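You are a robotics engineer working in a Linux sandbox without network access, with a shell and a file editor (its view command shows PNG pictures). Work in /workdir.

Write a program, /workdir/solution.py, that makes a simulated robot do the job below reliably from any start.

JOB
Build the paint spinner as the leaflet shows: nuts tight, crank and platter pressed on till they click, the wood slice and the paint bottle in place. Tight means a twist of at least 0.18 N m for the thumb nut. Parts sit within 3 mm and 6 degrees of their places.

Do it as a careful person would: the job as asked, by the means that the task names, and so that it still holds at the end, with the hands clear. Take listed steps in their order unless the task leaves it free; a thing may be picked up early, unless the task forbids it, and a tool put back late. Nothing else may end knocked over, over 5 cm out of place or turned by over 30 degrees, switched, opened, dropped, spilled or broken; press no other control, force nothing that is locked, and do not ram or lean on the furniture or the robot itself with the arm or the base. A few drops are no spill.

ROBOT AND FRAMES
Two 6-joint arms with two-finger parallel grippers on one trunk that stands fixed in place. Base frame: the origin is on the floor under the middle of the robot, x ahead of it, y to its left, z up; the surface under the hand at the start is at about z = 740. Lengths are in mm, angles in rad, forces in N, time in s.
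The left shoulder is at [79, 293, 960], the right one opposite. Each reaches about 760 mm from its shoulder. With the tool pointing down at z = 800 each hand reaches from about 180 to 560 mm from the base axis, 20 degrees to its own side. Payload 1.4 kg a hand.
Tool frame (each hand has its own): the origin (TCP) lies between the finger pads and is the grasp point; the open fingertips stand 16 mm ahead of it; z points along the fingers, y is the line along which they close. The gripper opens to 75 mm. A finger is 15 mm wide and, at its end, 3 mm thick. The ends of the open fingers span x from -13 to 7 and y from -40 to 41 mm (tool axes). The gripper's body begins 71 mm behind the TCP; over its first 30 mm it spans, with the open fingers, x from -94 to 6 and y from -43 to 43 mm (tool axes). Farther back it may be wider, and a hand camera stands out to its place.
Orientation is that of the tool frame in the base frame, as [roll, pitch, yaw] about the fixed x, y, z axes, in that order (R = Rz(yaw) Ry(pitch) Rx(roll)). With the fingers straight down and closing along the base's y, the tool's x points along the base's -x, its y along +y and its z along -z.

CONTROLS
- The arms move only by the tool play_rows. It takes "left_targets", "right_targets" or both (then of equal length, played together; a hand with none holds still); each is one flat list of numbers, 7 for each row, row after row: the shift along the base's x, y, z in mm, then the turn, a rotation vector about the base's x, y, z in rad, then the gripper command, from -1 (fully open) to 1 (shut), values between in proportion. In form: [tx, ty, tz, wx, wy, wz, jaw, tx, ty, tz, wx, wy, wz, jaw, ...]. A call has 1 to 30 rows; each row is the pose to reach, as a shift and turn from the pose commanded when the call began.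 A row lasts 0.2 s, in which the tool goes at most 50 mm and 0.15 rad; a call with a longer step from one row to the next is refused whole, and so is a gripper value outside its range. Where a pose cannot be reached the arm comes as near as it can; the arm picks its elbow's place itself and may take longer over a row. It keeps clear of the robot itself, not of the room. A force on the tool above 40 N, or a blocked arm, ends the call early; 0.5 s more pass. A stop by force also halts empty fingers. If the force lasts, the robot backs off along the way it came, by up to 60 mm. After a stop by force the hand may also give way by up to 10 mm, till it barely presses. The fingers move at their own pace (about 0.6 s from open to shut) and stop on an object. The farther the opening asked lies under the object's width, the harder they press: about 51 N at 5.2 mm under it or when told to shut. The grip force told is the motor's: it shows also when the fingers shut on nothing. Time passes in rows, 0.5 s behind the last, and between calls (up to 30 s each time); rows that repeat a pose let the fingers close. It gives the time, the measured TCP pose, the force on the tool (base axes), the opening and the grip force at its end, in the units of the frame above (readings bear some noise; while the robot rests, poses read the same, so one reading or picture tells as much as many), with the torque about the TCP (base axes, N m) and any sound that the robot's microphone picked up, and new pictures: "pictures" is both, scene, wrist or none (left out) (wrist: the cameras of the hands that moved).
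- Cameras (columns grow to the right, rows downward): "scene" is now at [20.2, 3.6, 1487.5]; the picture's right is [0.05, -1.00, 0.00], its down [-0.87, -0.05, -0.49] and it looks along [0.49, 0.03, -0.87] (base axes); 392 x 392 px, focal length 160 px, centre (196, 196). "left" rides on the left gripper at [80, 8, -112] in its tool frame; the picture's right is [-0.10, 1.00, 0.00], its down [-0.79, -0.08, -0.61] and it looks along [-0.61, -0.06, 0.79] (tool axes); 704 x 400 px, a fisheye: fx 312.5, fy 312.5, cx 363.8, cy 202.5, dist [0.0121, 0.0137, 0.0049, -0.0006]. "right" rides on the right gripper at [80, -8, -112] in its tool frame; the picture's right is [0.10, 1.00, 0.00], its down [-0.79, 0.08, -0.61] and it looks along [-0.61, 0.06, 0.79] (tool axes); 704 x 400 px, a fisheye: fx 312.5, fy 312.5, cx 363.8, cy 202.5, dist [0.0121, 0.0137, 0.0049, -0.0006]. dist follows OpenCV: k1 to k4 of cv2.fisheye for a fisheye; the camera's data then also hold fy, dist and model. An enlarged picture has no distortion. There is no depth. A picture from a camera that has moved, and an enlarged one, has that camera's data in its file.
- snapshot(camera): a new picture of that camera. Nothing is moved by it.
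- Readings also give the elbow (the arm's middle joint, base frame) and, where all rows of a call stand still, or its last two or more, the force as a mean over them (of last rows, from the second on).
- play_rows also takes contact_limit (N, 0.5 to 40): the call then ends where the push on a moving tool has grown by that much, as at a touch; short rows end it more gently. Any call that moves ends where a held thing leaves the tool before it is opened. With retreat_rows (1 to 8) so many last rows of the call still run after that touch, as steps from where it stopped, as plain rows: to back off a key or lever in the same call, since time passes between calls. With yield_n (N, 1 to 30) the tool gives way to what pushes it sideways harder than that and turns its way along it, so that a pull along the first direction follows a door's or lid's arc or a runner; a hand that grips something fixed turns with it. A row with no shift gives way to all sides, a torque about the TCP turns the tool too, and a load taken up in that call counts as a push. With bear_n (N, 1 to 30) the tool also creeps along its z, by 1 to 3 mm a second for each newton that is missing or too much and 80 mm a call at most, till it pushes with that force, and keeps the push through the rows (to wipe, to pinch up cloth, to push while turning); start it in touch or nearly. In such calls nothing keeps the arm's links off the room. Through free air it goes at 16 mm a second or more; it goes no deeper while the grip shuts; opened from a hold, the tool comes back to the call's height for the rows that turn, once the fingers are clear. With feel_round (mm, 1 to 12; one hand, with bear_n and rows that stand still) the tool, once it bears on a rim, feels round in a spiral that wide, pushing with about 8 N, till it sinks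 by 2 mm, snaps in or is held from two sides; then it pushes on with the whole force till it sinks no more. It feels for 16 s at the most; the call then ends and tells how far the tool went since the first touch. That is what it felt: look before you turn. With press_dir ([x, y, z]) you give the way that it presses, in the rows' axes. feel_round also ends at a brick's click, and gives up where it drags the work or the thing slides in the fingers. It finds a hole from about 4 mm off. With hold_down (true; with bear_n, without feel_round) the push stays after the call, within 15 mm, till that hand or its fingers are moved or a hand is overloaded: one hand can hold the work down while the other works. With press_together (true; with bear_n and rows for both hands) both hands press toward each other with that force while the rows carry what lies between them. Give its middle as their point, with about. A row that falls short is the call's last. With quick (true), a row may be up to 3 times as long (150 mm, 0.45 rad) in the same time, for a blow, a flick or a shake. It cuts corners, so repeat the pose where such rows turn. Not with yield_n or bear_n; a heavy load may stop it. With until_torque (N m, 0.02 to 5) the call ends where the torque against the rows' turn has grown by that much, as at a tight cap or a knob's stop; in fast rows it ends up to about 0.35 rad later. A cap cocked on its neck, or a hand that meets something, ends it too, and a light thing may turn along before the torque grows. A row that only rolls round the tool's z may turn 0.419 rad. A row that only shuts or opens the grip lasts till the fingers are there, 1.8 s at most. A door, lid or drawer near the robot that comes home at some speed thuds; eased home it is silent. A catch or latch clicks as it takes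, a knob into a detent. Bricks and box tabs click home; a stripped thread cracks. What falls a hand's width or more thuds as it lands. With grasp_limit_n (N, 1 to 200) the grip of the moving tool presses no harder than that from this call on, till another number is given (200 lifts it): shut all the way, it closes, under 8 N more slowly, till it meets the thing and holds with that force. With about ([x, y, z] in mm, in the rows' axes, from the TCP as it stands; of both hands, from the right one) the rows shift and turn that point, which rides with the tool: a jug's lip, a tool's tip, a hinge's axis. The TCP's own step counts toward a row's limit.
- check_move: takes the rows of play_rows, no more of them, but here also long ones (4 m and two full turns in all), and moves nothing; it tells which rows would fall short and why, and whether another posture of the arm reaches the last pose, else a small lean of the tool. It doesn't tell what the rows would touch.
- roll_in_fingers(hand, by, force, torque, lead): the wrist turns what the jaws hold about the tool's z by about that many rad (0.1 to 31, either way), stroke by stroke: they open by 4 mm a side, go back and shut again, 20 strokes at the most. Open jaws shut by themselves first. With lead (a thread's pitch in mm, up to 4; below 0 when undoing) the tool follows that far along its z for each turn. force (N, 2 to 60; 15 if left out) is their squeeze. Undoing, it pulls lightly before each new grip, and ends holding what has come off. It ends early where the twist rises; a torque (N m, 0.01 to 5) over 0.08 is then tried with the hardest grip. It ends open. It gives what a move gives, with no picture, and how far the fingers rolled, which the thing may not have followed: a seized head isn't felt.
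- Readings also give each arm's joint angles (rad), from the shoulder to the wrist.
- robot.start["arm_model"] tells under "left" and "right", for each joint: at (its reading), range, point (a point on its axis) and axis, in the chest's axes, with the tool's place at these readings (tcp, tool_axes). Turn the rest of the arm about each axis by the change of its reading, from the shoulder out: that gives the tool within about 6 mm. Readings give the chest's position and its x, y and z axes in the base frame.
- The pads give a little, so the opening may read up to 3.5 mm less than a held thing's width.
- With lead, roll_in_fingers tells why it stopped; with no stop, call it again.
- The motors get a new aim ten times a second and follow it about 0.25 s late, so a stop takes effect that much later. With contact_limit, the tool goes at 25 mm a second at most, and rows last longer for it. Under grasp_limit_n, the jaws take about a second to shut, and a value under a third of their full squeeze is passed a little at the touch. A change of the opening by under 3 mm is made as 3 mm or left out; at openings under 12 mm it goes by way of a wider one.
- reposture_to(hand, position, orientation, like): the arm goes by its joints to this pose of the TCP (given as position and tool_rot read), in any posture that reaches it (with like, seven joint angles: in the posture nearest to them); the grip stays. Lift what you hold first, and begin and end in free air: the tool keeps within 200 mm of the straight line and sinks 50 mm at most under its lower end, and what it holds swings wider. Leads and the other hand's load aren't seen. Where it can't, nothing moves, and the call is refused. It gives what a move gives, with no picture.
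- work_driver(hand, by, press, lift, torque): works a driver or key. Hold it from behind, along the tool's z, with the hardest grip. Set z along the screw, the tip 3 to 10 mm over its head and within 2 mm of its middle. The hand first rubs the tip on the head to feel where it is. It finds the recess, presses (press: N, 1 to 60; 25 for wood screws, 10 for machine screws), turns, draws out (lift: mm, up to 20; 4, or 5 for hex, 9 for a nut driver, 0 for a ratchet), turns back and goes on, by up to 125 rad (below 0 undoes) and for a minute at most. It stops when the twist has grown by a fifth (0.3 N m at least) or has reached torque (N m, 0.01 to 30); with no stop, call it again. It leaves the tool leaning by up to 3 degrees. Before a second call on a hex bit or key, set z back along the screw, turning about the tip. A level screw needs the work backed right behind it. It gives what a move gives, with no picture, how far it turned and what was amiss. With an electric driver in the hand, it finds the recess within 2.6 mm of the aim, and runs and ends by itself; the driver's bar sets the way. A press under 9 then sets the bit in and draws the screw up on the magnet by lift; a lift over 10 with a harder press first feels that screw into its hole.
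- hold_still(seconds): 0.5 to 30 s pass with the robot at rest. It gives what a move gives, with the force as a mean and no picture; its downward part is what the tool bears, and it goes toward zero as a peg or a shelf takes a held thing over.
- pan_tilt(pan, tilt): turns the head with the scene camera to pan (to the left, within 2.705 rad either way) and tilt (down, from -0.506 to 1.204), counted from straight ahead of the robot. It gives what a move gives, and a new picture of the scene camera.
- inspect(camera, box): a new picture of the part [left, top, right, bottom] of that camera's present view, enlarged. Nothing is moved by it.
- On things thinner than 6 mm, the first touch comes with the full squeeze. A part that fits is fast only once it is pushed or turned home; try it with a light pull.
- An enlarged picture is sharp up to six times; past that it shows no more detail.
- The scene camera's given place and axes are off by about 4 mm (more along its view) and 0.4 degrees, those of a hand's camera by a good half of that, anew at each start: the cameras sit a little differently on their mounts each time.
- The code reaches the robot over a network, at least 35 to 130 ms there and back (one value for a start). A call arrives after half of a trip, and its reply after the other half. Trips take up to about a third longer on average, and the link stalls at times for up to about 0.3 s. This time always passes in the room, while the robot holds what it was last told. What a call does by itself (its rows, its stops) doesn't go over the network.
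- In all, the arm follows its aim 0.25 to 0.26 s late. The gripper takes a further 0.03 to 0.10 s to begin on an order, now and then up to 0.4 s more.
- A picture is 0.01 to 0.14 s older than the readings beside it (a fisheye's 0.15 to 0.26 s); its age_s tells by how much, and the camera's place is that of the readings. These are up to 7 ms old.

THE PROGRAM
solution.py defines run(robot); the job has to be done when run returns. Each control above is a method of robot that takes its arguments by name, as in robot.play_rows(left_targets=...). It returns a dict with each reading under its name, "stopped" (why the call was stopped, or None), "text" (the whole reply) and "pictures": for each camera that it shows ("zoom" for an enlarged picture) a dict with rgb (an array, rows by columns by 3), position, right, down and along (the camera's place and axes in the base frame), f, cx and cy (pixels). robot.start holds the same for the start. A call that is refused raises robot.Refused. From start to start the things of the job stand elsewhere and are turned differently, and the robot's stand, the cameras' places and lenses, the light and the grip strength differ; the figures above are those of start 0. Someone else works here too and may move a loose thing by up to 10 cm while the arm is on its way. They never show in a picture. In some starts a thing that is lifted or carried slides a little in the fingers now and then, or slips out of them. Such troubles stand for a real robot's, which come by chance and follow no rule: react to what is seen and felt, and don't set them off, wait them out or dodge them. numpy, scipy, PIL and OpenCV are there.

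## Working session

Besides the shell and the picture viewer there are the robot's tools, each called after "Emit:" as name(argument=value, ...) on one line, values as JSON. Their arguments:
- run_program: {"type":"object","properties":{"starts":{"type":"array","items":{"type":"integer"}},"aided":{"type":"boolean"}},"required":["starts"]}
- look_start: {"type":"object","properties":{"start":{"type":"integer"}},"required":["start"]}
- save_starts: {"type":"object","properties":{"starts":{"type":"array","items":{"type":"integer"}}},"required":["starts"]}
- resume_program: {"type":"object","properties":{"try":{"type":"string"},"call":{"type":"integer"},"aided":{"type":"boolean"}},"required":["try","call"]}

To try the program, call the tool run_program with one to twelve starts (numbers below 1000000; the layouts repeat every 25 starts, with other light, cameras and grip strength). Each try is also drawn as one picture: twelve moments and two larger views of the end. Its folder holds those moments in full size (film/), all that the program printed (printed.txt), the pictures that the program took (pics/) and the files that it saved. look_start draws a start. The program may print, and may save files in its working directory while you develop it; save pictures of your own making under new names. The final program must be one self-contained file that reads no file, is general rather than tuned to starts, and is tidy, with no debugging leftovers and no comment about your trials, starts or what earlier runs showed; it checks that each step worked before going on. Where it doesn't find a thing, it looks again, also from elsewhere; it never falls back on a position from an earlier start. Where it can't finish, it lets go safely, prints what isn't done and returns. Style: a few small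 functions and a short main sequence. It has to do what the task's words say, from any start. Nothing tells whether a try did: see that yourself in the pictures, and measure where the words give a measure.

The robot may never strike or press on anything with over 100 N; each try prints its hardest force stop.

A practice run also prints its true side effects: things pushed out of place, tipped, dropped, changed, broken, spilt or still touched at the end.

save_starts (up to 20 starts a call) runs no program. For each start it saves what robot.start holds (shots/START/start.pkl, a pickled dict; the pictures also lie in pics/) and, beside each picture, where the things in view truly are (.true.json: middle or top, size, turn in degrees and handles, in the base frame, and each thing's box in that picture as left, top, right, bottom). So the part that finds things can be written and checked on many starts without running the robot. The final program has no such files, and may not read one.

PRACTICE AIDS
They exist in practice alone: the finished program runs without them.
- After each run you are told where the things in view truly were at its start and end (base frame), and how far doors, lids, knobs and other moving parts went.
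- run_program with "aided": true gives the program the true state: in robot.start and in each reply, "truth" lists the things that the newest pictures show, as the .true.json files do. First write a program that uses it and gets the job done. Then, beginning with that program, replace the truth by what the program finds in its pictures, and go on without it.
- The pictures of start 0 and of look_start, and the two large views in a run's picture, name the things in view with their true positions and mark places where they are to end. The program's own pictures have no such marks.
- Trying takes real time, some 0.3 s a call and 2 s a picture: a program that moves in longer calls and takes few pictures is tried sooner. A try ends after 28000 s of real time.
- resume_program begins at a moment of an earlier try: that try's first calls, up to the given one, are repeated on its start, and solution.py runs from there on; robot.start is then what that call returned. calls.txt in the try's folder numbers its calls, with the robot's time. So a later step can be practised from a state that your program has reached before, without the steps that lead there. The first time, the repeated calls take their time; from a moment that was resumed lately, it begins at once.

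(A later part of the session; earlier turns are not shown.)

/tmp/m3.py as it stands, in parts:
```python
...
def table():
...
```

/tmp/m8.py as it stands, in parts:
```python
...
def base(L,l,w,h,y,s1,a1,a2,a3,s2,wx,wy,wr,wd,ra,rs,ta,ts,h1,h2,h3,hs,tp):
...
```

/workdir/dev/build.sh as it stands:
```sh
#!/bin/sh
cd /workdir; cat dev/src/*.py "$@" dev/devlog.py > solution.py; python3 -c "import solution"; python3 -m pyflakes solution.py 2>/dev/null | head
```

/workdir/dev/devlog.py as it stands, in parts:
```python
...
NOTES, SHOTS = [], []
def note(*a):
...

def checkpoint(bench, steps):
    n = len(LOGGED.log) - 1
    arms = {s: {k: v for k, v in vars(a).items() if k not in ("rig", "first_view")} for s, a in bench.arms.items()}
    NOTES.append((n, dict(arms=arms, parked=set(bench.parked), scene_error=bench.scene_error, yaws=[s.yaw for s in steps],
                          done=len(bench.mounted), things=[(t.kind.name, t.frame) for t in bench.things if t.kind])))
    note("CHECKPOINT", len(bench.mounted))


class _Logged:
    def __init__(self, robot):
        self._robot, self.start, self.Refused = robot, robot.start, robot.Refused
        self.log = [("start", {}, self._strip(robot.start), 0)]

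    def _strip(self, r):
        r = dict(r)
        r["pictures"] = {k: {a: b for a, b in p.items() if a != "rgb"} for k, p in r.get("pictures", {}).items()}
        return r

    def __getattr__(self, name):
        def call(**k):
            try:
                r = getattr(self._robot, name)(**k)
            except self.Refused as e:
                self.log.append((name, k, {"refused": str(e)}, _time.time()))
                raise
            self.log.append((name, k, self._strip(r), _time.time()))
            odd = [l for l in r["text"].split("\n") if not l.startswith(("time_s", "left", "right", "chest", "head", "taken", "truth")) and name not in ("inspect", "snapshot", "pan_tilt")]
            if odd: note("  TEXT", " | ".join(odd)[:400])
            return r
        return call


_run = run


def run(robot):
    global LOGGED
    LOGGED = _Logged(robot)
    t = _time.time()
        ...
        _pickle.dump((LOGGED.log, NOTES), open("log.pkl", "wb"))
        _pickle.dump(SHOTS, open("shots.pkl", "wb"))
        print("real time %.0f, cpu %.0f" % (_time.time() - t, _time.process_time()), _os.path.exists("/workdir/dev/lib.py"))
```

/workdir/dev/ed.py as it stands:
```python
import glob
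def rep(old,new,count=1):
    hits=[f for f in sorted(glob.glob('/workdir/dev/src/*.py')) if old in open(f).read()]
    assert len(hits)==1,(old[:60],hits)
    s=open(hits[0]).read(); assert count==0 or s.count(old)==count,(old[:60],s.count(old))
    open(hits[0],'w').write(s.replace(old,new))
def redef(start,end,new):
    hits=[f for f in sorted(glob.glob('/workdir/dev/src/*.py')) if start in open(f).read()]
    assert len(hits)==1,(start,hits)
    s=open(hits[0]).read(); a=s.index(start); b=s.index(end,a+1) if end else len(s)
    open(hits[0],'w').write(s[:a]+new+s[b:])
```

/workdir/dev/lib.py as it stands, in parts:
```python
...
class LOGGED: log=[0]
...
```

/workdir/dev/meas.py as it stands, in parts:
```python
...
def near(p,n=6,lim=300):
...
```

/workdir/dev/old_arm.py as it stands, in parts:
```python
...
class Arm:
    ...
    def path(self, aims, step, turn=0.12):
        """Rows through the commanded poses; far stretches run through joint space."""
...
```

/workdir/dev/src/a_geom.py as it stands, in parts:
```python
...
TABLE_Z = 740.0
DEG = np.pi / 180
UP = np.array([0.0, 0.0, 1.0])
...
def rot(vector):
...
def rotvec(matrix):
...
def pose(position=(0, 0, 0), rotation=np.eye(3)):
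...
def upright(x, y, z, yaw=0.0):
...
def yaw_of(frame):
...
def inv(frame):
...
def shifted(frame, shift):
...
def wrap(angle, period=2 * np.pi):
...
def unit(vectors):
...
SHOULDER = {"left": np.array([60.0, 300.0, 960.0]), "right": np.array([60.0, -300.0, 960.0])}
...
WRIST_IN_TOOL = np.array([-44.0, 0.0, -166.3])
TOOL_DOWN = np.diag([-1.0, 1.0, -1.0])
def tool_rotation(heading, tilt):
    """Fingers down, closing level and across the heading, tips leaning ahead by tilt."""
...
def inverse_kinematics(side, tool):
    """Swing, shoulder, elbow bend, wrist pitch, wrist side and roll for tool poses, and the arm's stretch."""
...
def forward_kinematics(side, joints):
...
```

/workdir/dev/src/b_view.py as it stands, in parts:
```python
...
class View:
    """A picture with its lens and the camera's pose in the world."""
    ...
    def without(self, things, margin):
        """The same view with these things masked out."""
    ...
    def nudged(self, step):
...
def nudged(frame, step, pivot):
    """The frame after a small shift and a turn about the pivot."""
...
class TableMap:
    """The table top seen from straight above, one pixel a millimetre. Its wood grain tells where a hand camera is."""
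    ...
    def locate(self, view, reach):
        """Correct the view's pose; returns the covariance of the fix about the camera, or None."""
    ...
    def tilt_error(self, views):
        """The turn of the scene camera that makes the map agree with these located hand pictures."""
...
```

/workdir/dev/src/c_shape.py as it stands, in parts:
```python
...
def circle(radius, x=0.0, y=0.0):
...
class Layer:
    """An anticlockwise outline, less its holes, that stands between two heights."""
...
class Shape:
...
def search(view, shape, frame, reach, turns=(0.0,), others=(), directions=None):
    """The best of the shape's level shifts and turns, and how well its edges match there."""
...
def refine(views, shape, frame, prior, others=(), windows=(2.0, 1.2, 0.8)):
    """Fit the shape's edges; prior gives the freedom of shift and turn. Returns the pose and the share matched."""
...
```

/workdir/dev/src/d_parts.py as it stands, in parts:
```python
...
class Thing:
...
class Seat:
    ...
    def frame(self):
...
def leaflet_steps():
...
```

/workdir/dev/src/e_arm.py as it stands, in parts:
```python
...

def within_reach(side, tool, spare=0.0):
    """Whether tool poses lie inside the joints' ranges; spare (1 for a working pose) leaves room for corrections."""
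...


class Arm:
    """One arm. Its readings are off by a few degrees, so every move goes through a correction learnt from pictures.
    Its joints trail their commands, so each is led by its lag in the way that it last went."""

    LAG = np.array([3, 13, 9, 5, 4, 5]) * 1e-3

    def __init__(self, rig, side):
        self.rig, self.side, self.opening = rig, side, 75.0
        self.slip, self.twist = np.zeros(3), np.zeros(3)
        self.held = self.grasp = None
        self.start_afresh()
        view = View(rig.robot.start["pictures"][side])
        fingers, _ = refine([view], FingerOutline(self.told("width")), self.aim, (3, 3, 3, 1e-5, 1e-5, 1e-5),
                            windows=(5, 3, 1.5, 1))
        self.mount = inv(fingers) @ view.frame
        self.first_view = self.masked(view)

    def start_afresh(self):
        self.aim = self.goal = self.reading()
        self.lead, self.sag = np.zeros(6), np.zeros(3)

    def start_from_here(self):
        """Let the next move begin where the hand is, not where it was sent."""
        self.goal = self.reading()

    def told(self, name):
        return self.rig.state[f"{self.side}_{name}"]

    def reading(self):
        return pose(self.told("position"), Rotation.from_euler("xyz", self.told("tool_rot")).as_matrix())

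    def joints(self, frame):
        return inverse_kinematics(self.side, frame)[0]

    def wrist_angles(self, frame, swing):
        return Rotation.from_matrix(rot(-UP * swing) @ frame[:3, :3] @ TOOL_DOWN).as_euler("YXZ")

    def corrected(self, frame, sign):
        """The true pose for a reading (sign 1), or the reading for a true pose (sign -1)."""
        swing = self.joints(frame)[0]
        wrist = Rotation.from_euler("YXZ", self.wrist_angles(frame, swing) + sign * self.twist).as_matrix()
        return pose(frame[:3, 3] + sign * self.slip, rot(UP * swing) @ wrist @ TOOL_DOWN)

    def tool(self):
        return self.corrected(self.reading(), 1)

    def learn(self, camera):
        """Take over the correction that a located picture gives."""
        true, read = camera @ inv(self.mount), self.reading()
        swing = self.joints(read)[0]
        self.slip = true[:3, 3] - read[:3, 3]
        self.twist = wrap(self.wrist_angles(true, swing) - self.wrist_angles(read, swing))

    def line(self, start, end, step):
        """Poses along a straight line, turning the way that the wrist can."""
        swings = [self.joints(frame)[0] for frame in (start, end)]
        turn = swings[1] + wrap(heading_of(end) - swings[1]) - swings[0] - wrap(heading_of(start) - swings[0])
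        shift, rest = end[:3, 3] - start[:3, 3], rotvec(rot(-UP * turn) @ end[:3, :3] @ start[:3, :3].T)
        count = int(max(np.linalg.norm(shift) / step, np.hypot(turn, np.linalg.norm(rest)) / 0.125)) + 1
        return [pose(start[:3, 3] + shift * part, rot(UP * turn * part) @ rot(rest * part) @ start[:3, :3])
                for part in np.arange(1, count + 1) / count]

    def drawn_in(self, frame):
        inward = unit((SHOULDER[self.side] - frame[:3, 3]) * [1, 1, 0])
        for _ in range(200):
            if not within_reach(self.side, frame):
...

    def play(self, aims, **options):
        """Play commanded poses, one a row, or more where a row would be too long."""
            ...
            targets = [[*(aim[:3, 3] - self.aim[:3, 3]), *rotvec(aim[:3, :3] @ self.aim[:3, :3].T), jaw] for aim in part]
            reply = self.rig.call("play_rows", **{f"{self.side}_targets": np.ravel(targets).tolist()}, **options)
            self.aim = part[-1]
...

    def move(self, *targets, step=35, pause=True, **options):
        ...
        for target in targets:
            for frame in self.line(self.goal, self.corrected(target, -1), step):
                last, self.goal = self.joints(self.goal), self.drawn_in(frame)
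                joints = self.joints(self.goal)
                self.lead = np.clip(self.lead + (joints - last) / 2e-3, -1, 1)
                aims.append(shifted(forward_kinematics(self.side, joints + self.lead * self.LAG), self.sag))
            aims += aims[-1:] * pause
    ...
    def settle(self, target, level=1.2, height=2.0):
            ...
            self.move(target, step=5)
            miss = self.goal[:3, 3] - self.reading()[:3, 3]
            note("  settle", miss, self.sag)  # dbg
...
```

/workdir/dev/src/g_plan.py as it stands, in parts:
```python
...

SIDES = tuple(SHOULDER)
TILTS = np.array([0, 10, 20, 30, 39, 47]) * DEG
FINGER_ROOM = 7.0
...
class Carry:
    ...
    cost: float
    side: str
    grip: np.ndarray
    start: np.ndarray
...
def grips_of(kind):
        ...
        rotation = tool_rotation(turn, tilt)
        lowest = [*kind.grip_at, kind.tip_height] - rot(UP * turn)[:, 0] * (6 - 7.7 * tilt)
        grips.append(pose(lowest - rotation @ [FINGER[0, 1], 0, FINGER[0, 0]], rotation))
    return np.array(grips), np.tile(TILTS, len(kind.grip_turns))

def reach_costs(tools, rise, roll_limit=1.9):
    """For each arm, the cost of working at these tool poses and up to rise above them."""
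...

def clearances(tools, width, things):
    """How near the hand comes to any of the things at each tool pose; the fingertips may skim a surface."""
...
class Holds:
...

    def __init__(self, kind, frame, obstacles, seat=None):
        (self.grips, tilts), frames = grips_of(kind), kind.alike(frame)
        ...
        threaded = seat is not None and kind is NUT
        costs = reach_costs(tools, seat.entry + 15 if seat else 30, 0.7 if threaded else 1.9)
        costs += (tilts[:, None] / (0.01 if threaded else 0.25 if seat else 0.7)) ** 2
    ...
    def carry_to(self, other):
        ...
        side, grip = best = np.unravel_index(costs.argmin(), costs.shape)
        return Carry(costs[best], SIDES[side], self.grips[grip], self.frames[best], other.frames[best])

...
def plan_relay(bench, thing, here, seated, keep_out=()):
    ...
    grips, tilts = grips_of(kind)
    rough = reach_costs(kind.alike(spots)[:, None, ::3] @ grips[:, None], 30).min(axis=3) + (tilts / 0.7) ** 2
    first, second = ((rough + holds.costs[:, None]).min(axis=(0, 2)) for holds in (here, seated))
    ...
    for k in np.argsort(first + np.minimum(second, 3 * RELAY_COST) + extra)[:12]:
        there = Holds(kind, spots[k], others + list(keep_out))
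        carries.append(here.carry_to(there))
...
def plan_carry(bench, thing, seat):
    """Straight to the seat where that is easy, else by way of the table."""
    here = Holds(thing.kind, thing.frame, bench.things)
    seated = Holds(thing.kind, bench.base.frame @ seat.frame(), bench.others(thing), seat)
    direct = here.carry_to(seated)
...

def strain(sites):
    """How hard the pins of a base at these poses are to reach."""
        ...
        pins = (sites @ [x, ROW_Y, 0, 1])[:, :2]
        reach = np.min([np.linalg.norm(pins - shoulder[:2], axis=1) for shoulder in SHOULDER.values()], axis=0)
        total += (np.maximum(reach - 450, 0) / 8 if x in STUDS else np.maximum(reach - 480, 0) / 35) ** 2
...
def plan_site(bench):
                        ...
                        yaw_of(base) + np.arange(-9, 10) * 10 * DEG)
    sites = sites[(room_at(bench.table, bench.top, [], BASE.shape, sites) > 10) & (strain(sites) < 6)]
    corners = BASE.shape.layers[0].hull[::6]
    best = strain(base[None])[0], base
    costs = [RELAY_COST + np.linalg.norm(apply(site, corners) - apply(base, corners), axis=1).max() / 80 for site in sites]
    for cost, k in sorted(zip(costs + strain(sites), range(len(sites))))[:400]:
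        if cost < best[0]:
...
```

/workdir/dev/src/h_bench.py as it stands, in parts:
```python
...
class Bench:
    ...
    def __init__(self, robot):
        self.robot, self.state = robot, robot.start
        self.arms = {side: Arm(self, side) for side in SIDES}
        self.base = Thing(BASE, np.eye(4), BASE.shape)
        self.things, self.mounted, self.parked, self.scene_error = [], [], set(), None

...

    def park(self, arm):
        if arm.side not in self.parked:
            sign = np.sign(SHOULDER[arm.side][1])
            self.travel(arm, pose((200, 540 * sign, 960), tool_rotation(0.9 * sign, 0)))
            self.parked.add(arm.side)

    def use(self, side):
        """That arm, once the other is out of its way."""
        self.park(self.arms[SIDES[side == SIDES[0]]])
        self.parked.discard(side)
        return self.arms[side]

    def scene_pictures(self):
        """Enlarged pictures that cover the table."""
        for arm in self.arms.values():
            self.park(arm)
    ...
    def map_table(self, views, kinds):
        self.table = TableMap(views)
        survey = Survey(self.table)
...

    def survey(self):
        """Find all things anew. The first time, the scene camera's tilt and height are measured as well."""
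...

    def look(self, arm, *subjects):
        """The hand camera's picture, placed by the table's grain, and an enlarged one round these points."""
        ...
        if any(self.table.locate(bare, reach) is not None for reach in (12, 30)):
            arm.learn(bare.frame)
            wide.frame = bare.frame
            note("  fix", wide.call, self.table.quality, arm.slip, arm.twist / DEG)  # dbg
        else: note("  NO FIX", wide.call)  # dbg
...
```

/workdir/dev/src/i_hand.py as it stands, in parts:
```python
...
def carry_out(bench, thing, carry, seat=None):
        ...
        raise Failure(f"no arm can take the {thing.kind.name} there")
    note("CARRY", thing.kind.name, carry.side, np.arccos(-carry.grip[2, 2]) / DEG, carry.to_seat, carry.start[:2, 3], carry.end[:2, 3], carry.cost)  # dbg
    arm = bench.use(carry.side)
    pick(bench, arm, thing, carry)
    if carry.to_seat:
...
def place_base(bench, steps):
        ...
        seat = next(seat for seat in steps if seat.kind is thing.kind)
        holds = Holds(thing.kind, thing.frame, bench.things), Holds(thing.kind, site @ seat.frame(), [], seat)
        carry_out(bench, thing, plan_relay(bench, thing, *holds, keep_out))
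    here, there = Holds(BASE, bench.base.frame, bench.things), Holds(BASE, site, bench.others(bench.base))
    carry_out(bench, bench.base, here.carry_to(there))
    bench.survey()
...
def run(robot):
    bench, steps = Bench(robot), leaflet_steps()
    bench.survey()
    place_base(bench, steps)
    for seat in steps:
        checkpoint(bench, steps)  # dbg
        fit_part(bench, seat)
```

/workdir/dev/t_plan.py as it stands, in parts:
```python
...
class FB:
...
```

View /tmp/o.png

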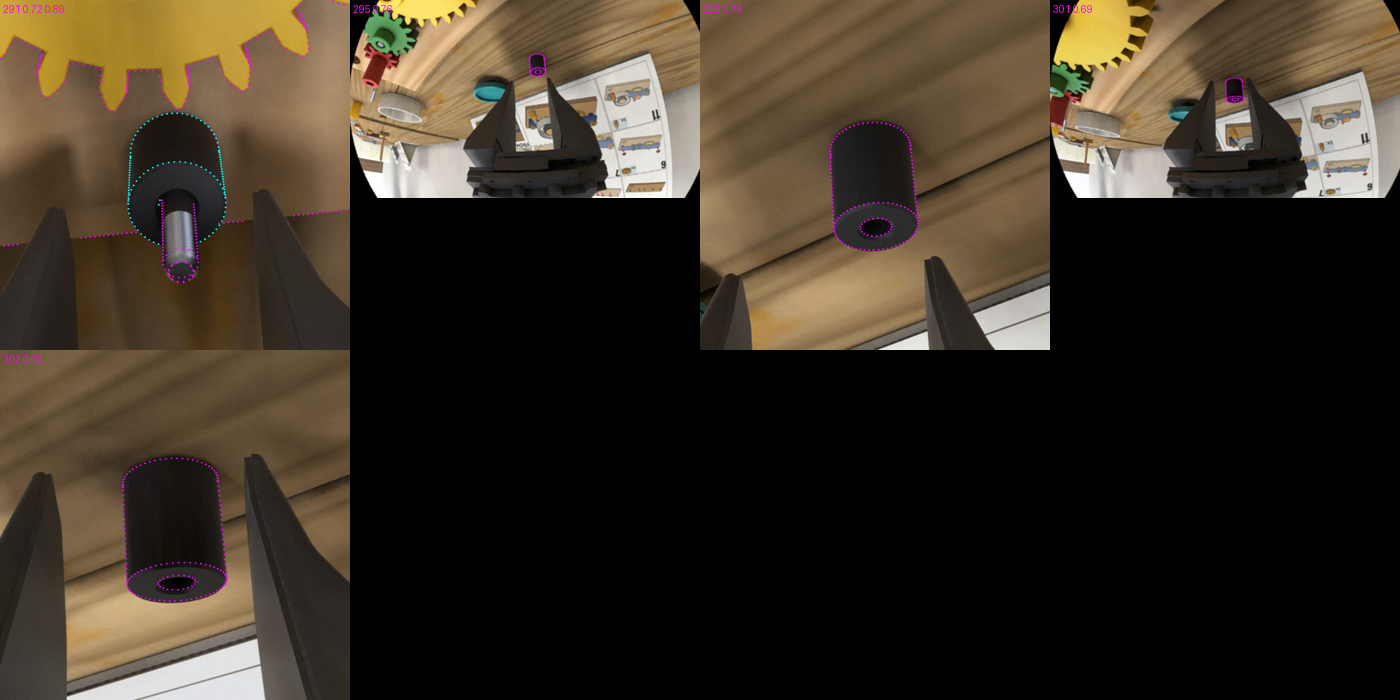

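```bash
cd /workdir; cat > /tmp/a.py <<'E'
exec(open('dev/lib.py').read())
for r,side,a,b in (('runs/013_start1','left',292,305),('runs/013_start5','left',296,304)):
    log,N=pickle.load(open(r+'/log.pkl','rb'))
    for i in range(a,b):
        n,k,rep,_=log[i]
        if n!='play_rows': continue
        T=pose(rep[side+'_position'],Rotation.from_euler('xyz',rep[side+'_tool_rot']).as_matrix())
        j,s=inverse_kinematics(side,T)
        print(i,np.array(rep[side+'_position']),'tilt %.1f'%(np.arccos(-T[2,2])/DEG),j,'%.0f'%s,np.array(rep[side+'_joint angles']),np.array(k[side+'_targets'][-7:]),rep['stopped'],rep[side+'_elbow'])
print(log[0][2]['arm_model']['left'])
E
python3 /tmp/a.py
```

```text
292 [551.3 120.8 839.9] tilt 14.5 [-0.36  1.19  0.28  1.27  0.19  0.7 ] 511 [0.36 1.19 0.   0.52 1.27 1.76 0.7 ] [ 70.49 -44.21  27.7    0.2   -0.18  -1.18   0.15] None [307.9, 207.9, 1059.2]
293 [603.8  88.6 795.8] tilt 25.4 [-0.36  1.24  0.38  0.84 -0.09 -0.2 ] 507 [ 0.36  1.24  0.    0.62  0.84  1.48 -0.2 ] [ 54.35 -29.5  -49.65  -0.07  -0.18  -0.93   0.15] None [313.0, 204.9, 1044.9]
297 [614.2  89.7 790.7] tilt 26.6 [-0.35  1.3   0.3   0.86 -0.11 -0.23] 511 [ 0.35  1.3   0.    0.53  0.86  1.46 -0.23] [ 8.23  1.72  2.8  -0.01 -0.03 -0.03  0.15] None [318.0, 206.1, 1031.1]
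298 [610.1  91.1 778.3] tilt 26.0 [-0.35  1.28  0.37  0.81 -0.11 -0.24] 507 [ 0.35  1.28  0.    0.61  0.81  1.46 -0.24] [ -5.48   0.91 -17.95   0.01   0.02  -0.     0.15] None [317.0, 207.2, 1035.1]
299 [613.3  89.9 757.2] tilt 26.2 [-0.35  1.34  0.35  0.77 -0.11 -0.24] 508 [ 0.35  1.33  0.    0.6   0.77  1.46 -0.24] [  1.54  -0.64 -19.22  -0.     0.     0.     0.15] None [320.1, 206.1, 1022.0]
303 [612.6  90.4 750.5] tilt 26.1 [-0.35  1.34  0.36  0.76 -0.13 -0.26] 508 [ 0.35  1.34  0.    0.6   0.76  1.44 -0.26] [ -0.31   1.24 -11.6   -0.     0.    -0.03   0.15] None [320.9, 206.1, 1020.1]
304 [612.9  89.7 750.6] tilt 25.9 [-0.35  1.36  0.32  0.79 -0.13 -0.26] 510 [ 0.35  1.36  0.    0.56  0.78  1.44 -0.26] [0. 0. 0. 0. 0. 0. 1.] None [322.0, 206.0, 1014.9]
296 [226.3 296.3 844.1] tilt 1.8 [-0.03 -0.04  2.21  0.77 -0.01 -0.07] 233 [ 0.03 -0.04  0.    2.45  0.77  1.56 -0.07] [-237.47  299.46  -35.4     0.06    0.02    1.52    0.15] None [69.1, 300.1, 1224.0]
300 [226.3 296.4 844.1] tilt 1.8 [-0.03 -0.04  2.21  0.77 -0.01 -0.07] 233 [ 0.03 -0.04  0.    2.45  0.77  1.56 -0.07] [-2.27 -4.59 -9.6   0.01  0.01 -0.    0.15] None [69.1, 300.1, 1224.0]
301 [228.1 297.7 849.9] tilt 0.6 [-0.03 -0.09  2.21  0.78 -0.01 -0.11] 232 [ 0.03 -0.09  0.    2.45  0.78  1.56 -0.11] [-11.72   7.79 -29.98  -0.     0.     0.     0.15] None [56.9, 300.1, 1222.9]
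302 [220.8 298.  879.8] tilt 1.3 [-0.04 -0.2   2.17  0.92 -0.02 -0.16] 242 [ 0.04 -0.2   0.    2.41  0.92  1.55 -0.16] [-13.3    5.54  -0.     0.    -0.     0.     0.15] None [28.1, 300.9, 1218.8]
303 [215.7 303.  887.4] tilt 2.0 [-0.02 -0.25  2.17  0.95 -0.02 -0.2 ] 241 [ 0.02 -0.25  0.    2.41  0.95  1.55 -0.2 ] [-6.27  5.38  0.    0.    0.    0.    0.15] None [15.0, 300.9, 1216.1]
{'at': [0.34261, 0.3194, 0.0, 1.52804, 1.30638, 1.56556, 0.33859], 'range': [[-2.58309, 3.01942], [-1.53589, 2.05949], [0.0, 0.0], [0.03491, 3.05433], [-1.53589, 1.53589], [0.03491, 3.10669], [-2.05949, 2.05949]], 'point': [[60.0, 300.0, -40.9], [78.8, 293.3, 0.0], [78.8, 293.3, 0.0], [156.9, 265.4, 250.6], [394.3, 180.7, 241.4], [430.7, 167.8, 167.0], [393.0, 181.0, 132.2]], 'axis': [[0.0, 0.0, -1.0], [0.3359, 0.9419, 0.0], [0.0, 0.0, 0.0], [0.3359, 0.9419, 0.0], [0.3359, 0.9419, 0.0], [0.9418, -0.3359, -0.0122], [0.0133, 0.0009, 0.9999]], 'slides': [False, False, False, False, False, False, False], 'tcp': [347.3, 181.1, 1.8], 'tool_axes': [[-0.9999, 0.004, 0.0133], [0.0039, 1.0, -0.0009], [-0.0133, -0.0009, -0.9999]]}
```

```bash
cd /workdir; cat > /tmp/a.py <<'E'
exec(open('dev/lib.py').read())
import re
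from scipy.optimize import least_squares
def fixes(r):
    log,N=pickle.load(open(r+'/log.pkl','rb')); out={'left':[],'right':[]}
    for l in open(r+'/notes.txt'):
        m=re.match(r'\s*(\d+)\s+fix (\d+) .*\) \[(.*)\] \[(.*)\]',l)
        if not m: continue
        i=int(m[2]); side=log[i][1]['camera']; rep=[e[2] for e in log[:i+1] if 'left_position' in e[2]][-1]
        T=pose(rep[side+'_position'],Rotation.from_euler('xyz',rep[side+'_tool_rot']).as_matrix())
        a=Arm.__new__(Arm); a.side=side; a.slip=np.array(m[3].split(),float); a.twist=np.array(m[4].split(),float)*DEG
        out[side].append((i,T,a.corrected(T,1),a.slip,a.twist))
    return out
if __name__=='__main__':
  for r in ('runs/013_start1','runs/013_start5','runs/012_start1','runs/012_start5'):
    for side,D in fixes(r).items():
        if len(D)<6: continue
        J=np.array([inverse_kinematics(side,d[1])[0] for d in D])
        def res(p,mode):
            o=[]
            for j,d in zip(J,D):
                dj=p[:6].copy()
                P=forward_kinematics(side,j+dj); P0=forward_kinematics(side,j)
                if mode>0: P=shifted(P,p[6:9])
                if mode>1: P=P@pose(p[9:12])
                o.append(np.r_[P[:3,3]-P0[:3,3]-d[3],100*rotvec(P[:3,:3]@d[2][:3,:3].T)])
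            return np.r_[np.ravel(o),p[6:]*.01]
        print(r,side,len(D),'slip sd',np.std([d[3] for d in D],axis=0),'twist sd',np.std([d[4] for d in D],axis=0)/DEG)
        for mode in (0,1,2):
            s=least_squares(res,np.zeros(12),args=(mode,),x_scale=[.01]*6+[1]*6)
            print('   ',mode,s.x[:6]/DEG,s.x[6:],'rms',np.sqrt((s.fun[:-6].reshape(-1,6)**2).mean(0)))
E
cp /tmp/a.py dev/an8.py; python3 /tmp/a.py; cat dev/t_plan.py | head -40; ls shots | head -30
```

```text
runs/013_start1 left 46 slip sd [3.03 2.83 2.02] twist sd [0.19 0.22 0.12]
    0 [-0.74 -1.67  2.96 -1.57 -0.13  2.76] [0. 0. 0. 0. 0. 0.] rms [5.83 5.03 2.1  2.62 6.1  0.2 ]
    1 [-0.05  0.62 -1.07 -3.14 -0.1   2.06] [-24.51   3.84   2.67   0.     0.     0.  ] rms [1.14 1.52 0.66 0.31 0.93 0.21]
    2 [-0.06  0.55 -0.98 -3.18 -0.1   2.05] [-24.39   3.87  -2.17  -0.07  -0.1   -4.69] rms [1.02 1.52 0.71 0.31 0.91 0.21]
runs/013_start1 right 6 slip sd [0.7  2.65 1.97] twist sd [0.36 0.24 0.16]
    0 [-0.99 -1.15  3.35 -0.47  2.19 -2.01] [0. 0. 0. 0. 0. 0.] rms [0.57 0.23 1.8  0.64 0.59 0.31]
    1 [-0.71 -2.78  2.07  2.38  2.18 -2.39] [  3.01  -0.47 -19.19   0.     0.     0.  ] rms [0.24 0.6  1.57 0.69 0.55 0.27]
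    2 [-1.42 -3.32  1.61  3.38  2.17 -1.69] [ -0.08   2.94 -47.99   1.45   2.26 -22.19] rms [0.18 0.57 1.53 0.72 0.55 0.27]
runs/013_start5 left 52 slip sd [0.86 3.52 0.91] twist sd [0.19 0.33 0.13]
    0 [-0.08 -1.26  2.28 -2.    0.38  1.34] [0. 0. 0. 0. 0. 0.] rms [3.81 4.26 1.79 1.58 3.2  0.33]
    1 [ 0.24  0.3   0.24 -3.15 -0.1   1.18] [-13.77   3.16   4.6    0.     0.     0.  ] rms [0.63 0.94 0.74 0.33 0.83 0.24]
    2 [ 0.28  0.42  0.08 -3.28 -0.07  1.11] [-13.78   2.97  -1.62   1.09  -0.47  -6.68] rms [0.51 0.87 0.74 0.43 0.59 0.23]
runs/012_start5 left 8 slip sd [0.78 4.3  0.62] twist sd [0.11 0.41 0.12]
    0 [ 0.09 -1.23  2.28 -1.91  0.05  1.02] [0. 0. 0. 0. 0. 0.] rms [4.79 5.62 0.62 1.43 3.26 0.45]
    1 [ 0.16 -0.26 -0.62 -1.49  0.13  1.16] [-14.03   3.86  -3.7    0.     0.     0.  ] rms [0.8  1.13 0.71 0.33 1.06 0.22]
    2 [ 0.42  0.01  0.37 -3.15  0.08  0.9 ] [-13.34   1.71 -22.76  -0.01  -0.77 -25.52] rms [0.83 0.86 0.39 0.47 0.57 0.22]
exec(open('dev/lib.py').read())
import json
NAMES={'spinner base':'base','thick washer':'washer','spacer sleeve':'sleeve','gear cover':'cover','bare wood slice':'wood slice','paint dropper bottle':'paint bottle'}
class FB:
    def others(s,t): return [x for x in s.things if x is not t]
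def load(n):
    T=[]
    for f in glob.glob(f'shots/{n}/pics/*.true.json'):
        for t in json.load(open(f))['things']:
            if not any(t['centre']==u['centre'] for u in T): T.append(t)
    B=FB(); B.things=[]
    for t in T:
        k=[k for k in KINDS if k.name==NAMES.get(t['name'],t['name'])][0]
        B.things.append(Thing(k,upright(*t['centre'][:2],TABLE_Z,t['yaw']*DEG)@pose((-11*(k is CRANK),0,0)),k.shape))
    B.base=[t for t in B.things if t.kind is BASE][0]
    st=pickle.load(open(f'shots/{n}/start.pkl','rb')); B.table=TableMap([View(st['pictures']['scene'])])
    S=Survey(B.table); w=S.wooden()[:,300:1200].mean(axis=1); edge=np.flatnonzero(w>0.3)[0]
    edge=min(edge,min(apply(t.frame,t.shape.hull)[:,0].min() for t in B.things)-110)
    B.top=np.zeros(B.table.SHAPE,bool); B.top[int(edge):650,200:1320]=True; B.edge=edge+100
    return B
def show(B,im,col):
    for t in B.things:
        for l in t.shape.layers: cv2.polylines(im,[np.int32(B.table.cell(apply(t.frame,l.hull[:len(l.hull)//2]))[:,::-1])],True,col,2)
def tilt(c): return round(np.arccos(-c.grip[2,2])/DEG)
if __name__=='__main__':
  ims=[]
  for n in map(int,sys.argv[1:]):
    t0=time.time(); B=load(n); out=[f'{n} edge {B.edge:.0f}:']; im=np.dstack([B.top*60]*3).astype(np.uint8); show(B,im,(255,255,255))
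    steps=leaflet_steps(); site=plan_site(B)
    if site is not B.base.frame:
        ko=[Thing(None,f,BASE.shape) for f in sweep(B.base.frame,site)]
        for t in in_the_way(B,site):
            seat=[s for s in steps if s.kind is t.kind][0]
            c=plan_relay(B,t,Holds(t.kind,t.frame,B.things),Holds(t.kind,site@seat.frame(),[],seat),ko)
            out.append(f'aside {t.kind.name.split()[-1]} {c.side and c.side[0]}{c.side and tilt(c)}({c.cost:.0f})')
            if c.side: t.frame=c.end
        c=Holds(BASE,B.base.frame,B.things).carry_to(Holds(BASE,site,B.others(B.base)))
        out.append(f'base {site[:2,3]-B.base.frame[:2,3]} {wrap(yaw_of(site)-yaw_of(B.base.frame))/DEG:.0f} {c.side[0]}{tilt(c)}({c.cost:.0f})'); B.base.frame=site
        show(B,im,(0,255,0))
    for s in steps:
0
1
10
11
12
13
14
15
16
17
18
19
2
20
21
22
23
24
3
4
5
6
7
8
9
```

```bash
cd /workdir; cp -r dev/src /tmp/src_v13; cat > dev/exp5.py <<'E'

def run(robot):
    import pickle
    bench = Bench(robot)
    for a in bench.arms.values(): bench.park(a)
    arm = bench.arms["left"]
    arm.move(pose((400, 300, 900), tool_rotation(0, 0)))
    out = []
    for z in (757, 830):
      for swing in (-80, -55, -30, 0, 30, 60):
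        for roll in (-1.8, -0.9, 0, 0.9, 1.8):
            s = swing * DEG
            P = [pose((60 + r * np.cos(s), 300 + r * np.sin(s), z), tool_rotation(s + roll, 0)) for r in np.arange(330, 99, -10)]
            mid = pose((60 + 330 * np.cos(s / 2), 300 + 330 * np.sin(s / 2), 850), tool_rotation((s + roll) / 2, 0))
            rows = [[*(p[:3, 3] - arm.aim[:3, 3]), *rotvec(p[:3, :3] @ arm.aim[:3, :3].T), 0] for p in [mid] + P]
            try:
                r = robot.check_move(left_targets=np.ravel(rows).tolist())
                out.append((z, swing, roll, r["text"]))
            except robot.Refused as e:
                out.append((z, swing, roll, "REF" + str(e)))
    pickle.dump(out, open("near.pkl", "wb"))
E
dev/build.sh dev/exp5.py
cat > /tmp/a.py <<'E'
exec(open('dev/t_plan.py').read().split("if __name__")[0])
for n in range(25):
    B=load(n); d=sorted((min(np.linalg.norm(t.frame[:2,3]-s[:2]) for s in SHOULDER.values()),t.kind.name.split()[-1]) for t in B.things if t.kind is not BASE)
    print(n,' '.join('%s %.0f'%(k,r) for r,k in d if r<250),'|',' '.join('%s %.0f'%(k,r) for r,k in d if r>590))
E
python3 /tmp/a.py
```

```text
0 sleeve 217 nut 218 | washer 614
1 washer 228 nut 229 | sleeve 608
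2  | 
3  | guard 598 gear 616 sleeve 619 washer 657
4  | slice 606 gear 675
5 sleeve 151 nut 203 crank 207 nut 247 | 
6 sleeve 211 | gear 642
7 gear 235 | slice 609 sleeve 628
8  | sleeve 617 gear 691 washer 701
9  | sleeve 647
10 gear 233 | washer 607 guard 620
11  | sleeve 605 bottle 605 gear 672
12  | platter 621
13 washer 249 | 
14 nut 233 | crank 637 washer 660 gear 668
15  | gear 603 gear 616
16 gear 222 washer 235 | nut 599 sleeve 622 washer 624
17  | washer 652 gear 657 slice 701
18 slice 245 | gear 592 platter 613
19 nut 247 washer 250 | gear 607
20  | 
21 nut 245 | sleeve 599 gear 606
22  | sleeve 607 guard 640 gear 657
23  | bottle 609
24 nut 217 | gear 614 sleeve 625 sleeve 625 slice 626
```

Emit:
run_program(starts=[5])

```text
start 5: the program ran to its end; ended at 15 s after 63 calls; force stops 0; side effects: none; picture: runs/014_start5/film.png
truly, at the start (base frame, mm): spinner base middle [507.0, 73.0, 770.0], turned -93.0 degrees; thick washer middle [501.0, 282.0, 744.0], turned -131.0 degrees; large gear middle [380.0, 405.0, 759.0], turned -92.0 degrees; thick washer middle [455.0, 446.0, 744.0], turned 167.0 degrees; medium gear middle [313.0, 281.0, 750.0], turned -119.0 degrees; thick washer middle [299.0, 416.0, 744.0], turned 94.0 degrees; small gear middle [398.0, 295.0, 759.0], turned 37.0 degrees; spacer sleeve middle [211.0, 307.0, 751.0], turned -121.0 degrees; gear cover middle [383.0, 84.0, 746.0], turned -92.0 degrees; splash guard middle [468.0, -167.0, 757.0], turned -88.0 degrees; bare wood slice middle [332.0, -147.0, 748.0], turned -127.0 degrees; paint dropper bottle middle [508.0, -346.0, 779.0], turned -83.0 degrees; thumb nut middle [226.0, -117.0, 746.0], turned 172.0 degrees; thumb nut middle [250.0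, -229.0, 746.0], turned -98.0 degrees; crank middle [233.0, -172.0, 759.0], turned -4.0 degrees; platter middle [292.0, -47.0, 750.0], turned -60.0 degrees
truly, at the end (base frame, mm): spinner base middle [507.0, 73.0, 770.0], turned -93.0 degrees; thick washer middle [501.0, 282.0, 744.0], turned -131.0 degrees; large gear middle [380.0, 405.0, 759.0], turned -92.0 degrees; thick washer middle [455.0, 446.0, 744.0], turned 167.0 degrees; medium gear middle [313.0, 281.0, 750.0], turned -119.0 degrees; thick washer middle [299.0, 416.0, 744.0], turned 94.0 degrees; small gear middle [398.0, 295.0, 759.0], turned 37.0 degrees; spacer sleeve middle [211.0, 307.0, 751.0], turned -121.0 degrees; gear cover middle [383.0, 84.0, 746.0], turned -92.0 degrees; splash guard middle [468.0, -167.0, 757.0], turned -88.0 degrees; bare wood slice middle [332.0, -147.0, 748.0], turned -127.0 degrees; paint dropper bottle middle [508.0, -346.0, 779.0], turned -83.0 degrees; thumb nut middle [226.0, -117.0, 746.0], turned 172.0 degrees; thumb nut middle [250.0, -229.0, 746.0], turned -98.0 degrees; crank middle [233.0, -172.0, 759.0], turned -4.0 degrees; platter middle [292.0, -47.0, 750.0], turned -60.0 degrees
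real time 23, cpu 2 True
```

```bash
cd /workdir; python3 - <<'E'
import pickle,re
O=pickle.load(open('runs/014_start5/near.pkl','rb'))
print(O[17][3][:1500])
E
```

```text
left hand would fall short: row 21, 22, 23, 24, 25 (row 21: the arm would meet the robot's body; short by 6.0 mm and 0.0 rad; no clear posture reaches the last pose from here; it does with the tool turned by [-0.367, 0.367, 0.0] rad about the base axes)
```

```bash
cd /workdir; python3 - <<'E'
import pickle,re
O=pickle.load(open('runs/014_start5/near.pkl','rb'))
for k in range(0,len(O),5):
    s=''
    for z,sw,ro,t in O[k:k+5]:
        m=re.search(r'\(row (\d+): ([^;]*); short by ([\d.]+) mm and ([\d.]+)',t)
        s+=' | %s'%((('%d %s'%(330-10*(int(m[1])-2)+float(m[3]),m[2][-12:])) if m else t[:30]))
    print(z,sw,s)
E
```

```text
757 -80  | 449 robot's body | 470 robot's body | 459 robot's body | 426 robot's body | 420 robot's body
757 -55  | 377 robot's body | 329 robot's body | 278 robot's body | 200 robot's body | 268 robot's body
757 -30  | 246 robot's body | 194 robot's body | 164 robot's body | 154 robot's body | 191 robot's body
757 0  | 187 robot's body | 157 robot's body | 146 robot's body | 156 robot's body | 186 robot's body
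757 30  | 192 robot's body | 155 robot's body | 162 robot's body | 194 robot's body | 236 robot's body
757 60  | 238 robot's body | 207 robot's body | 187 robot's body | 189 robot's body | 226 robot's body
830 -80  | 433 robot's body | 446 robot's body | 436 robot's body | 413 robot's body | 409 robot's body
830 -55  | 286 robot's body | 290 robot's body | 260 robot's body | 198 robot's body | 255 robot's body
830 -30  | 199 robot's body | 180 robot's body | 169 robot's body | 150 robot's body | 178 robot's body
830 0  | 165 robot's body | 149 robot's body | 170 robot's body | 147 robot's body | 165 robot's body
830 30  | 179 robot's body | 150 robot's body | 170 robot's body | 180 robot's body | 198 robot's body
830 60  | 226 robot's body | 208 robot's body | 169 robot's body | 185 robot's body | 215 robot's body
```

```bash
cd /workdir; cat > /tmp/e.py <<'E'
exec(open('dev/ed.py').read())
redef('def within_reach(side','class Arm:','')
redef('class Arm:','    def told(self','''class Arm:
    """One arm. Its readings are off by a shift and by a few degrees in the wrist's joints; pictures tell by how much.
    Its joints trail their commands, so each is led by its lag in the way that it last went."""

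    LAG = np.array([3, 13, 9, 5, 4, 5]) * 1e-3

    def __init__(self, bench, side):
        self.bench, self.side, self.opening = bench, side, 75.0
        self.slip, self.twist = np.zeros(3), np.zeros(6)
        self.held = self.grasp = None
        self.start_afresh()
        view = View(bench.state["pictures"][side])
        fingers, _ = refine([view], FingerOutline(self.told("width")), self.aim, (3, 3, 3, 1e-5, 1e-5, 1e-5),
                            windows=(5, 3, 1.5, 1))
        self.mount = inv(fingers) @ view.frame
        self.first_view, self.first_reading = self.masked(view), self.aim

    def start_afresh(self):
        self.aim, self.lead, self.sag = self.reading(), np.zeros(6), np.zeros(3)
        self.start_from_here()

    def start_from_here(self):
        """Let the next move begin where the hand is, not where it was sent."""
        self.goal = inverse_kinematics(self.side, self.reading())[0]

''')
redef('    def told(self','    def play(self','''    def told(self, name):
        return self.bench.state[f"{self.side}_{name}"]

    def reading(self):
        return pose(self.told("position"), Rotation.from_euler("xyz", self.told("tool_rot")).as_matrix())

    def joints(self, tools):
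        """The joint readings, and the arm's stretch, at true poses of the tool."""
        joints, stretch = inverse_kinematics(self.side, pose(-self.slip) @ tools)
        return (joints.T - self.twist).T, stretch

    def pose_at(self, joints):
        return shifted(forward_kinematics(self.side, joints + self.twist), self.slip)

    def tool(self):
        return self.pose_at(inverse_kinematics(self.side, self.reading())[0])

    def learn(self, camera, reading):
        """Take over the correction that a located picture gives."""
        true, joints = camera @ inv(self.mount), inverse_kinematics(self.side, reading)[0]
        wrists = [Rotation.from_matrix(rot(-UP * joints[0]) @ frame[:3, :3] @ TOOL_DOWN) for frame in (true, reading)]
        self.twist[3:] = wrap(wrists[0].as_euler("YXZ") - wrists[1].as_euler("YXZ"))
        self.slip = self.slip + true[:3, 3] - self.pose_at(joints)[:3, 3]

    def reaches(self, tools, spare=0.0):
        """Whether the arm is long enough for these poses; spare (1 for a working pose) leaves room for corrections."""
        joints, stretch = self.joints(tools)
        return (stretch < 508 - 6 * spare) & (joints[3] < 1.52 - 0.04 * spare)

    def clears_trunk(self, tools):
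        wrist, link, camera = (tools[:, :3] @ [*point, 1] - self.slip for point in (WRIST_IN_TOOL, (-44, 0, -240), (80, 0, -112)))
        return (np.minimum(wrist, link)[:, 0] > 255) & (np.linalg.norm((camera - SHOULDER[self.side])[:, :2], axis=1) > 105)

    def line(self, start, end, step):
        """Poses along a straight line, turning the way that the wrist can."""
        swings = [self.joints(frame)[0][0] for frame in (start, end)]
        turn = swings[1] + wrap(heading_of(end) - swings[1]) - swings[0] - wrap(heading_of(start) - swings[0])
        shift, rest = end[:3, 3] - start[:3, 3], rotvec(rot(-UP * turn) @ end[:3, :3] @ start[:3, :3].T)
        count = int(max(np.linalg.norm(shift) / step, np.hypot(turn, np.linalg.norm(rest)) / 0.125)) + 1
        return [pose(start[:3, 3] + shift * part, rot(UP * turn * part) @ rot(rest * part) @ start[:3, :3])
                for part in np.arange(1, count + 1) / count]

    def drawn_in(self, frame):
        inward = unit((SHOULDER[self.side] - frame[:3, 3]) * [1, 1, 0])
        for _ in range(200):
            if self.reaches(frame):
                break
            frame = shifted(frame, inward)
        return frame

''')
rep('self.rig.call','self.bench.call',3)
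rep('''            for frame in self.line(self.goal, self.corrected(target, -1), step):
                last, self.goal = self.joints(self.goal), self.drawn_in(frame)
                joints = self.joints(self.goal)
                self.lead = np.clip(self.lead + (joints - last) / 2e-3, -1, 1)
                aims.append(shifted(forward_kinematics(self.side, joints + self.lead * self.LAG), self.sag))''',
'''            for frame in self.line(self.pose_at(self.goal), target, step):
                last, self.goal = self.goal, self.joints(self.drawn_in(frame))[0]
                self.lead = np.clip(self.lead + (self.goal - last) / 2e-3, -1, 1)
                aims.append(shifted(forward_kinematics(self.side, self.goal + self.lead * self.LAG), self.sag))''')
rep('miss = self.goal[:3, 3] - self.reading()[:3, 3]','miss = (self.pose_at(self.goal) - self.tool())[:3, 3]')
rep('arm.learn(bare.frame)','arm.learn(bare.frame, arm.reading())')
rep('arm.twist / DEG','arm.twist[3:] / DEG')
redef('def reach_costs','def clearances','''def reach_costs(arms, tools, rise, roll_limit=1.9):
    """For each arm, the cost of working at these tool poses and up to rise above them."""
    low = tools.reshape(-1, 4, 4)
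    costs = []
    for arm in arms:
        joints, stretch = arm.joints(low)
        fine = arm.reaches(low, 1) & arm.reaches(pose(UP * rise) @ low, 1) & arm.clears_trunk(low)
        fine &= (np.abs(joints[5]) < roll_limit) & (np.abs(joints[4]) < 1.0) & (joints[3] > -1.3)
        costs.append(np.where(fine, 0.25 * joints[5] ** 2 + (np.maximum(stretch - 480, 0) / 25) ** 2, np.inf))
    return np.reshape(costs, (2, *tools.shape[:-2]))


''')
rep('TILTS = np.array([0, 10,','TILTS = np.array([-12, 0, 10,')
rep('''        lowest = [*kind.grip_at, kind.tip_height] - rot(UP * turn)[:, 0] * (6 - 7.7 * tilt)
''','''        lowest = [*kind.grip_at, kind.tip_height - 7.5 * min(tilt, 0)] - rot(UP * turn)[:, 0] * (6 - 7.7 * tilt)
''')
rep('def __init__(self, kind, frame, obstacles, seat=None):','def __init__(self, arms, kind, frame, obstacles, seat=None):')
rep('costs = reach_costs(tools, seat.entry','self.arms, costs = arms, reach_costs(arms, tools, seat.entry')
rep('Carry(costs[best], SIDES[side],','Carry(costs[best], self.arms[side],')
rep('    side: str\n','    arm: Arm\n')
rep('SIDES = tuple(SHOULDER)\n','')
rep('rough = reach_costs(kind','rough = reach_costs(bench.arms, kind')
rep('there = Holds(kind,','there = Holds(bench.arms, kind,')
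rep('here = Holds(thing.kind,','here = Holds(bench.arms, thing.kind,')
rep('seated = Holds(thing.kind,','seated = Holds(bench.arms, thing.kind,')
rep('''        holds = Holds(thing.kind, thing.frame, bench.things), Holds(thing.kind, site @ seat.frame(), [], seat)
        carry_out(bench, thing, plan_relay(bench, thing, *holds, keep_out))
    here, there = Holds(BASE, bench.base.frame, bench.things), Holds(BASE, site, bench.others(bench.base))
    carry_out(bench, bench.base, here.carry_to(there))''','''        here = Holds(bench.arms, thing.kind, thing.frame, bench.things)
        seated = Holds(bench.arms, thing.kind, site @ seat.frame(), [], seat)
        carry_out(bench, thing, plan_relay(bench, thing, here, seated, keep_out))
    here = Holds(bench.arms, BASE, bench.base.frame, bench.things)
    carry_out(bench, bench.base, here.carry_to(Holds(bench.arms, BASE, site, bench.others(bench.base))))''')
rep('def strain(sites):','def strain(arms, sites):')
rep('np.linalg.norm(pins - shoulder[:2], axis=1) for shoulder in SHOULDER.values()]','np.linalg.norm(pins - (SHOULDER[arm.side] + arm.slip)[:2], axis=1) for arm in arms]')
rep('(strain(sites) < 6)','(strain(bench.arms, sites) < 6)')
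rep('strain(base[None])','strain(bench.arms, base[None])')
rep('costs + strain(sites)','costs + strain(bench.arms, sites)')
rep('self.arms = {side: Arm(self, side) for side in SIDES}','self.arms = [Arm(self, side) for side in SHOULDER]')
rep('self.arms.values()','self.arms',2)
redef('    def park(self','    def scene_pictures','''    def park(self, arm):
        if arm not in self.parked:
            sign = np.sign(SHOULDER[arm.side][1])
            self.travel(arm, pose((200, 540 * sign, 960), tool_rotation(0.9 * sign, 0)))
            self.parked.add(arm)

    def make_way_for(self, arm):
        self.park(self.arms[arm is self.arms[0]])
        self.parked.discard(arm)

''')
rep('    arm = bench.use(carry.side)\n','    arm = carry.arm\n    bench.make_way_for(arm)\n')
rep('thing.kind.name, carry.side,','thing.kind.name, carry.arm.side,')
redef('    def survey(self):','    def look(self','''    def calibrate(self, views):
        """Measure the scene camera's tilt and height, and then each arm's error, by the hands' first pictures."""
        def located():
            starts = [(arm, arm.first_view.without(self.things, 4)) for arm in self.arms]
            return {arm: view for arm, view in starts if self.table.locate(view, 30) is not None}

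        self.map_table(views, ())
        starts = list(located().values())
        self.scene_error = np.r_[0, 0, 0, self.table.tilt_error(starts) if starts else (0, 0), 0]
        self.map_table(views, ())
        frame, _ = refine([self.table.view], BASE.shape, self.base.frame, (4, 4, 6, 1e-6, 1e-6, 0.02), windows=(1.5, 1, 1, 1))
        self.scene_error[2] = TABLE_Z - frame[2, 3]
        self.map_table(views, KINDS[1:])
        for arm, view in located().items():
            arm.learn(view.frame, arm.first_reading)
            note("start error", arm.side, arm.slip, arm.twist[3:] / DEG)  # dbg
        note("scene error", len(starts), self.scene_error[2], self.scene_error[3:5] / DEG)  # dbg

    def survey(self):
        """Find all things anew."""
        self.map_table(self.scene_pictures(), KINDS[1:])
        note("survey", len(self.things), self.base.frame[:2, 3], yaw_of(self.base.frame) / DEG)  # dbg

''')
rep('self.table = TableMap(views)','self.table = TableMap([view.nudged(self.scene_error) for view in views])')
rep('[], [], set(), None','[], [], set(), np.zeros(6)')
rep('''    bench, steps = Bench(robot), leaflet_steps()
    bench.survey()
    place_base(bench, steps)
    for seat in steps:
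''','''    if RESUME: bench, steps = resumed(robot)  # dbg
    else:  # dbg
        bench, steps = Bench(robot), leaflet_steps()
        bench.calibrate(bench.scene_pictures())
        place_base(bench, steps)
    for seat in steps[len(bench.mounted):]:
''')
E
python3 /tmp/e.py
python3 - <<'E'
s=open('/workdir/dev/devlog.py').read()
a=s.index('def checkpoint'); b=s.index('class _Logged')
s=s[:a]+'''def checkpoint(bench, steps):
    bench.call("hold_still", seconds=0.5)
    arms = [{k: v for k, v in vars(a).items() if k not in ("bench", "first_view")} for a in bench.arms]
    import copy as _c
    NOTES.append(_c.deepcopy(dict(arms=arms, parked=[a in bench.parked for a in bench.arms], scene_error=bench.scene_error, yaws=[s.yaw for s in steps],
                                  done=len(bench.mounted), key=_key(bench.state), call=len(LOGGED.log) - 1 + OFFSET[0])))
    note("CHECKPOINT", len(bench.mounted), "resume call", len(LOGGED.log) - 1 + OFFSET[0])


def _key(state):
    return np.r_[state["left_position"], state["right_position"], state["left_tool_rot"], state["right_tool_rot"], state["time_s"] / 20]


RESUME, OFFSET = False, [0]


def resumed(robot):
    import glob
    found = [c for f in glob.glob("/workdir/runs/*/ckpt.pkl") for c in _pickle.load(open(f, "rb"))]
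    c = min(found, key=lambda c: np.abs(c["key"] - _key(robot.start)).sum())
    OFFSET[0] = c["call"]
    note("RESUMED", c["done"], np.abs(c["key"] - _key(robot.start)).sum())
    bench, steps = Bench.__new__(Bench), leaflet_steps()
    bench.robot, bench.state, bench.arms = robot, robot.start, []
    for d in c["arms"]:
        a = Arm.__new__(Arm); vars(a).update(d); a.bench = bench; bench.arms.append(a)
    bench.base, bench.things, bench.mounted, bench.scene_error = Thing(BASE, np.eye(4), BASE.shape), [], [], c["scene_error"]
    bench.parked = {a for a, p in zip(bench.arms, c["parked"]) if p}
    bench.shuffle = np.random.default_rng(0); bench.setbacks = 0
    for s, y in zip(steps, c["yaws"]): s.yaw = y
    for s in steps[:c["done"]]: bench.count_in(None, s)
    bench.things = [Thing(BASE, upright(450, 0, TABLE_Z), Shape(Layer(0, 100, circle(400))))]
    bench.survey()
    return bench, steps


'''+s[b:]
s=s.replace('''    global LOGGED
''','''    global LOGGED, RESUME
    RESUME = robot.start["time_s"] > 5
''').replace('''        _pickle.dump(SHOTS''','''        _pickle.dump(NOTES, open("ckpt.pkl", "wb"))
        _pickle.dump(SHOTS''').replace(', _os.path.exists("/workdir/dev/lib.py"))',')')
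open('/workdir/dev/devlog.py','w').write(s)
s=open('/workdir/dev/t_plan.py').read(); print(s[s.index('    for s in steps'):])
E
dev/build.sh; head -3 runs/013_start1/calls.txt; tail -2 runs/013_start1/calls.txt | cut -c1-150
```

```text
    for s in steps:
        w=''
        for k in range(3):
            c=[(plan_carry(B,t,s),t) for t in B.things if t.kind is s.kind]
            if not c: w='?'; break
            c,t=min(c,key=lambda e:e[0].cost)
            w+=f'{c.side and c.side[0]}{c.side and tilt(c)}'+(f'({c.cost:.0f})' if c.cost>12 else '')
            if c.to_seat or not np.isfinite(c.cost): B.things.remove(t); break
            t.frame=c.end; w+='>'; cv2.polylines(im,[cv2.convexHull(np.int32(B.table.cell(apply(t.frame,t.shape.hull))[:,::-1]))],True,(255,0,0),2)
        B.base.shape=Shape(*B.base.shape.layers,*(l.moved(s.frame()) for l in s.kind.shape.layers))
        out.append(s.kind.name.split()[-1][:3]+':'+w)
    print(*out,f'[{time.time()-t0:.0f}s]',flush=True); ims.append(im[::-1,::-1][150:,150:-150])
  mont(ims,f'/tmp/o{sys.argv[1]}.png',3,600,sys.argv[1:])

1 3.3 s play_rows
2 7.3 s play_rows
3 8.4 s pan_tilt
303 431.7 s play_rows
304 433.1 s play_rows
```

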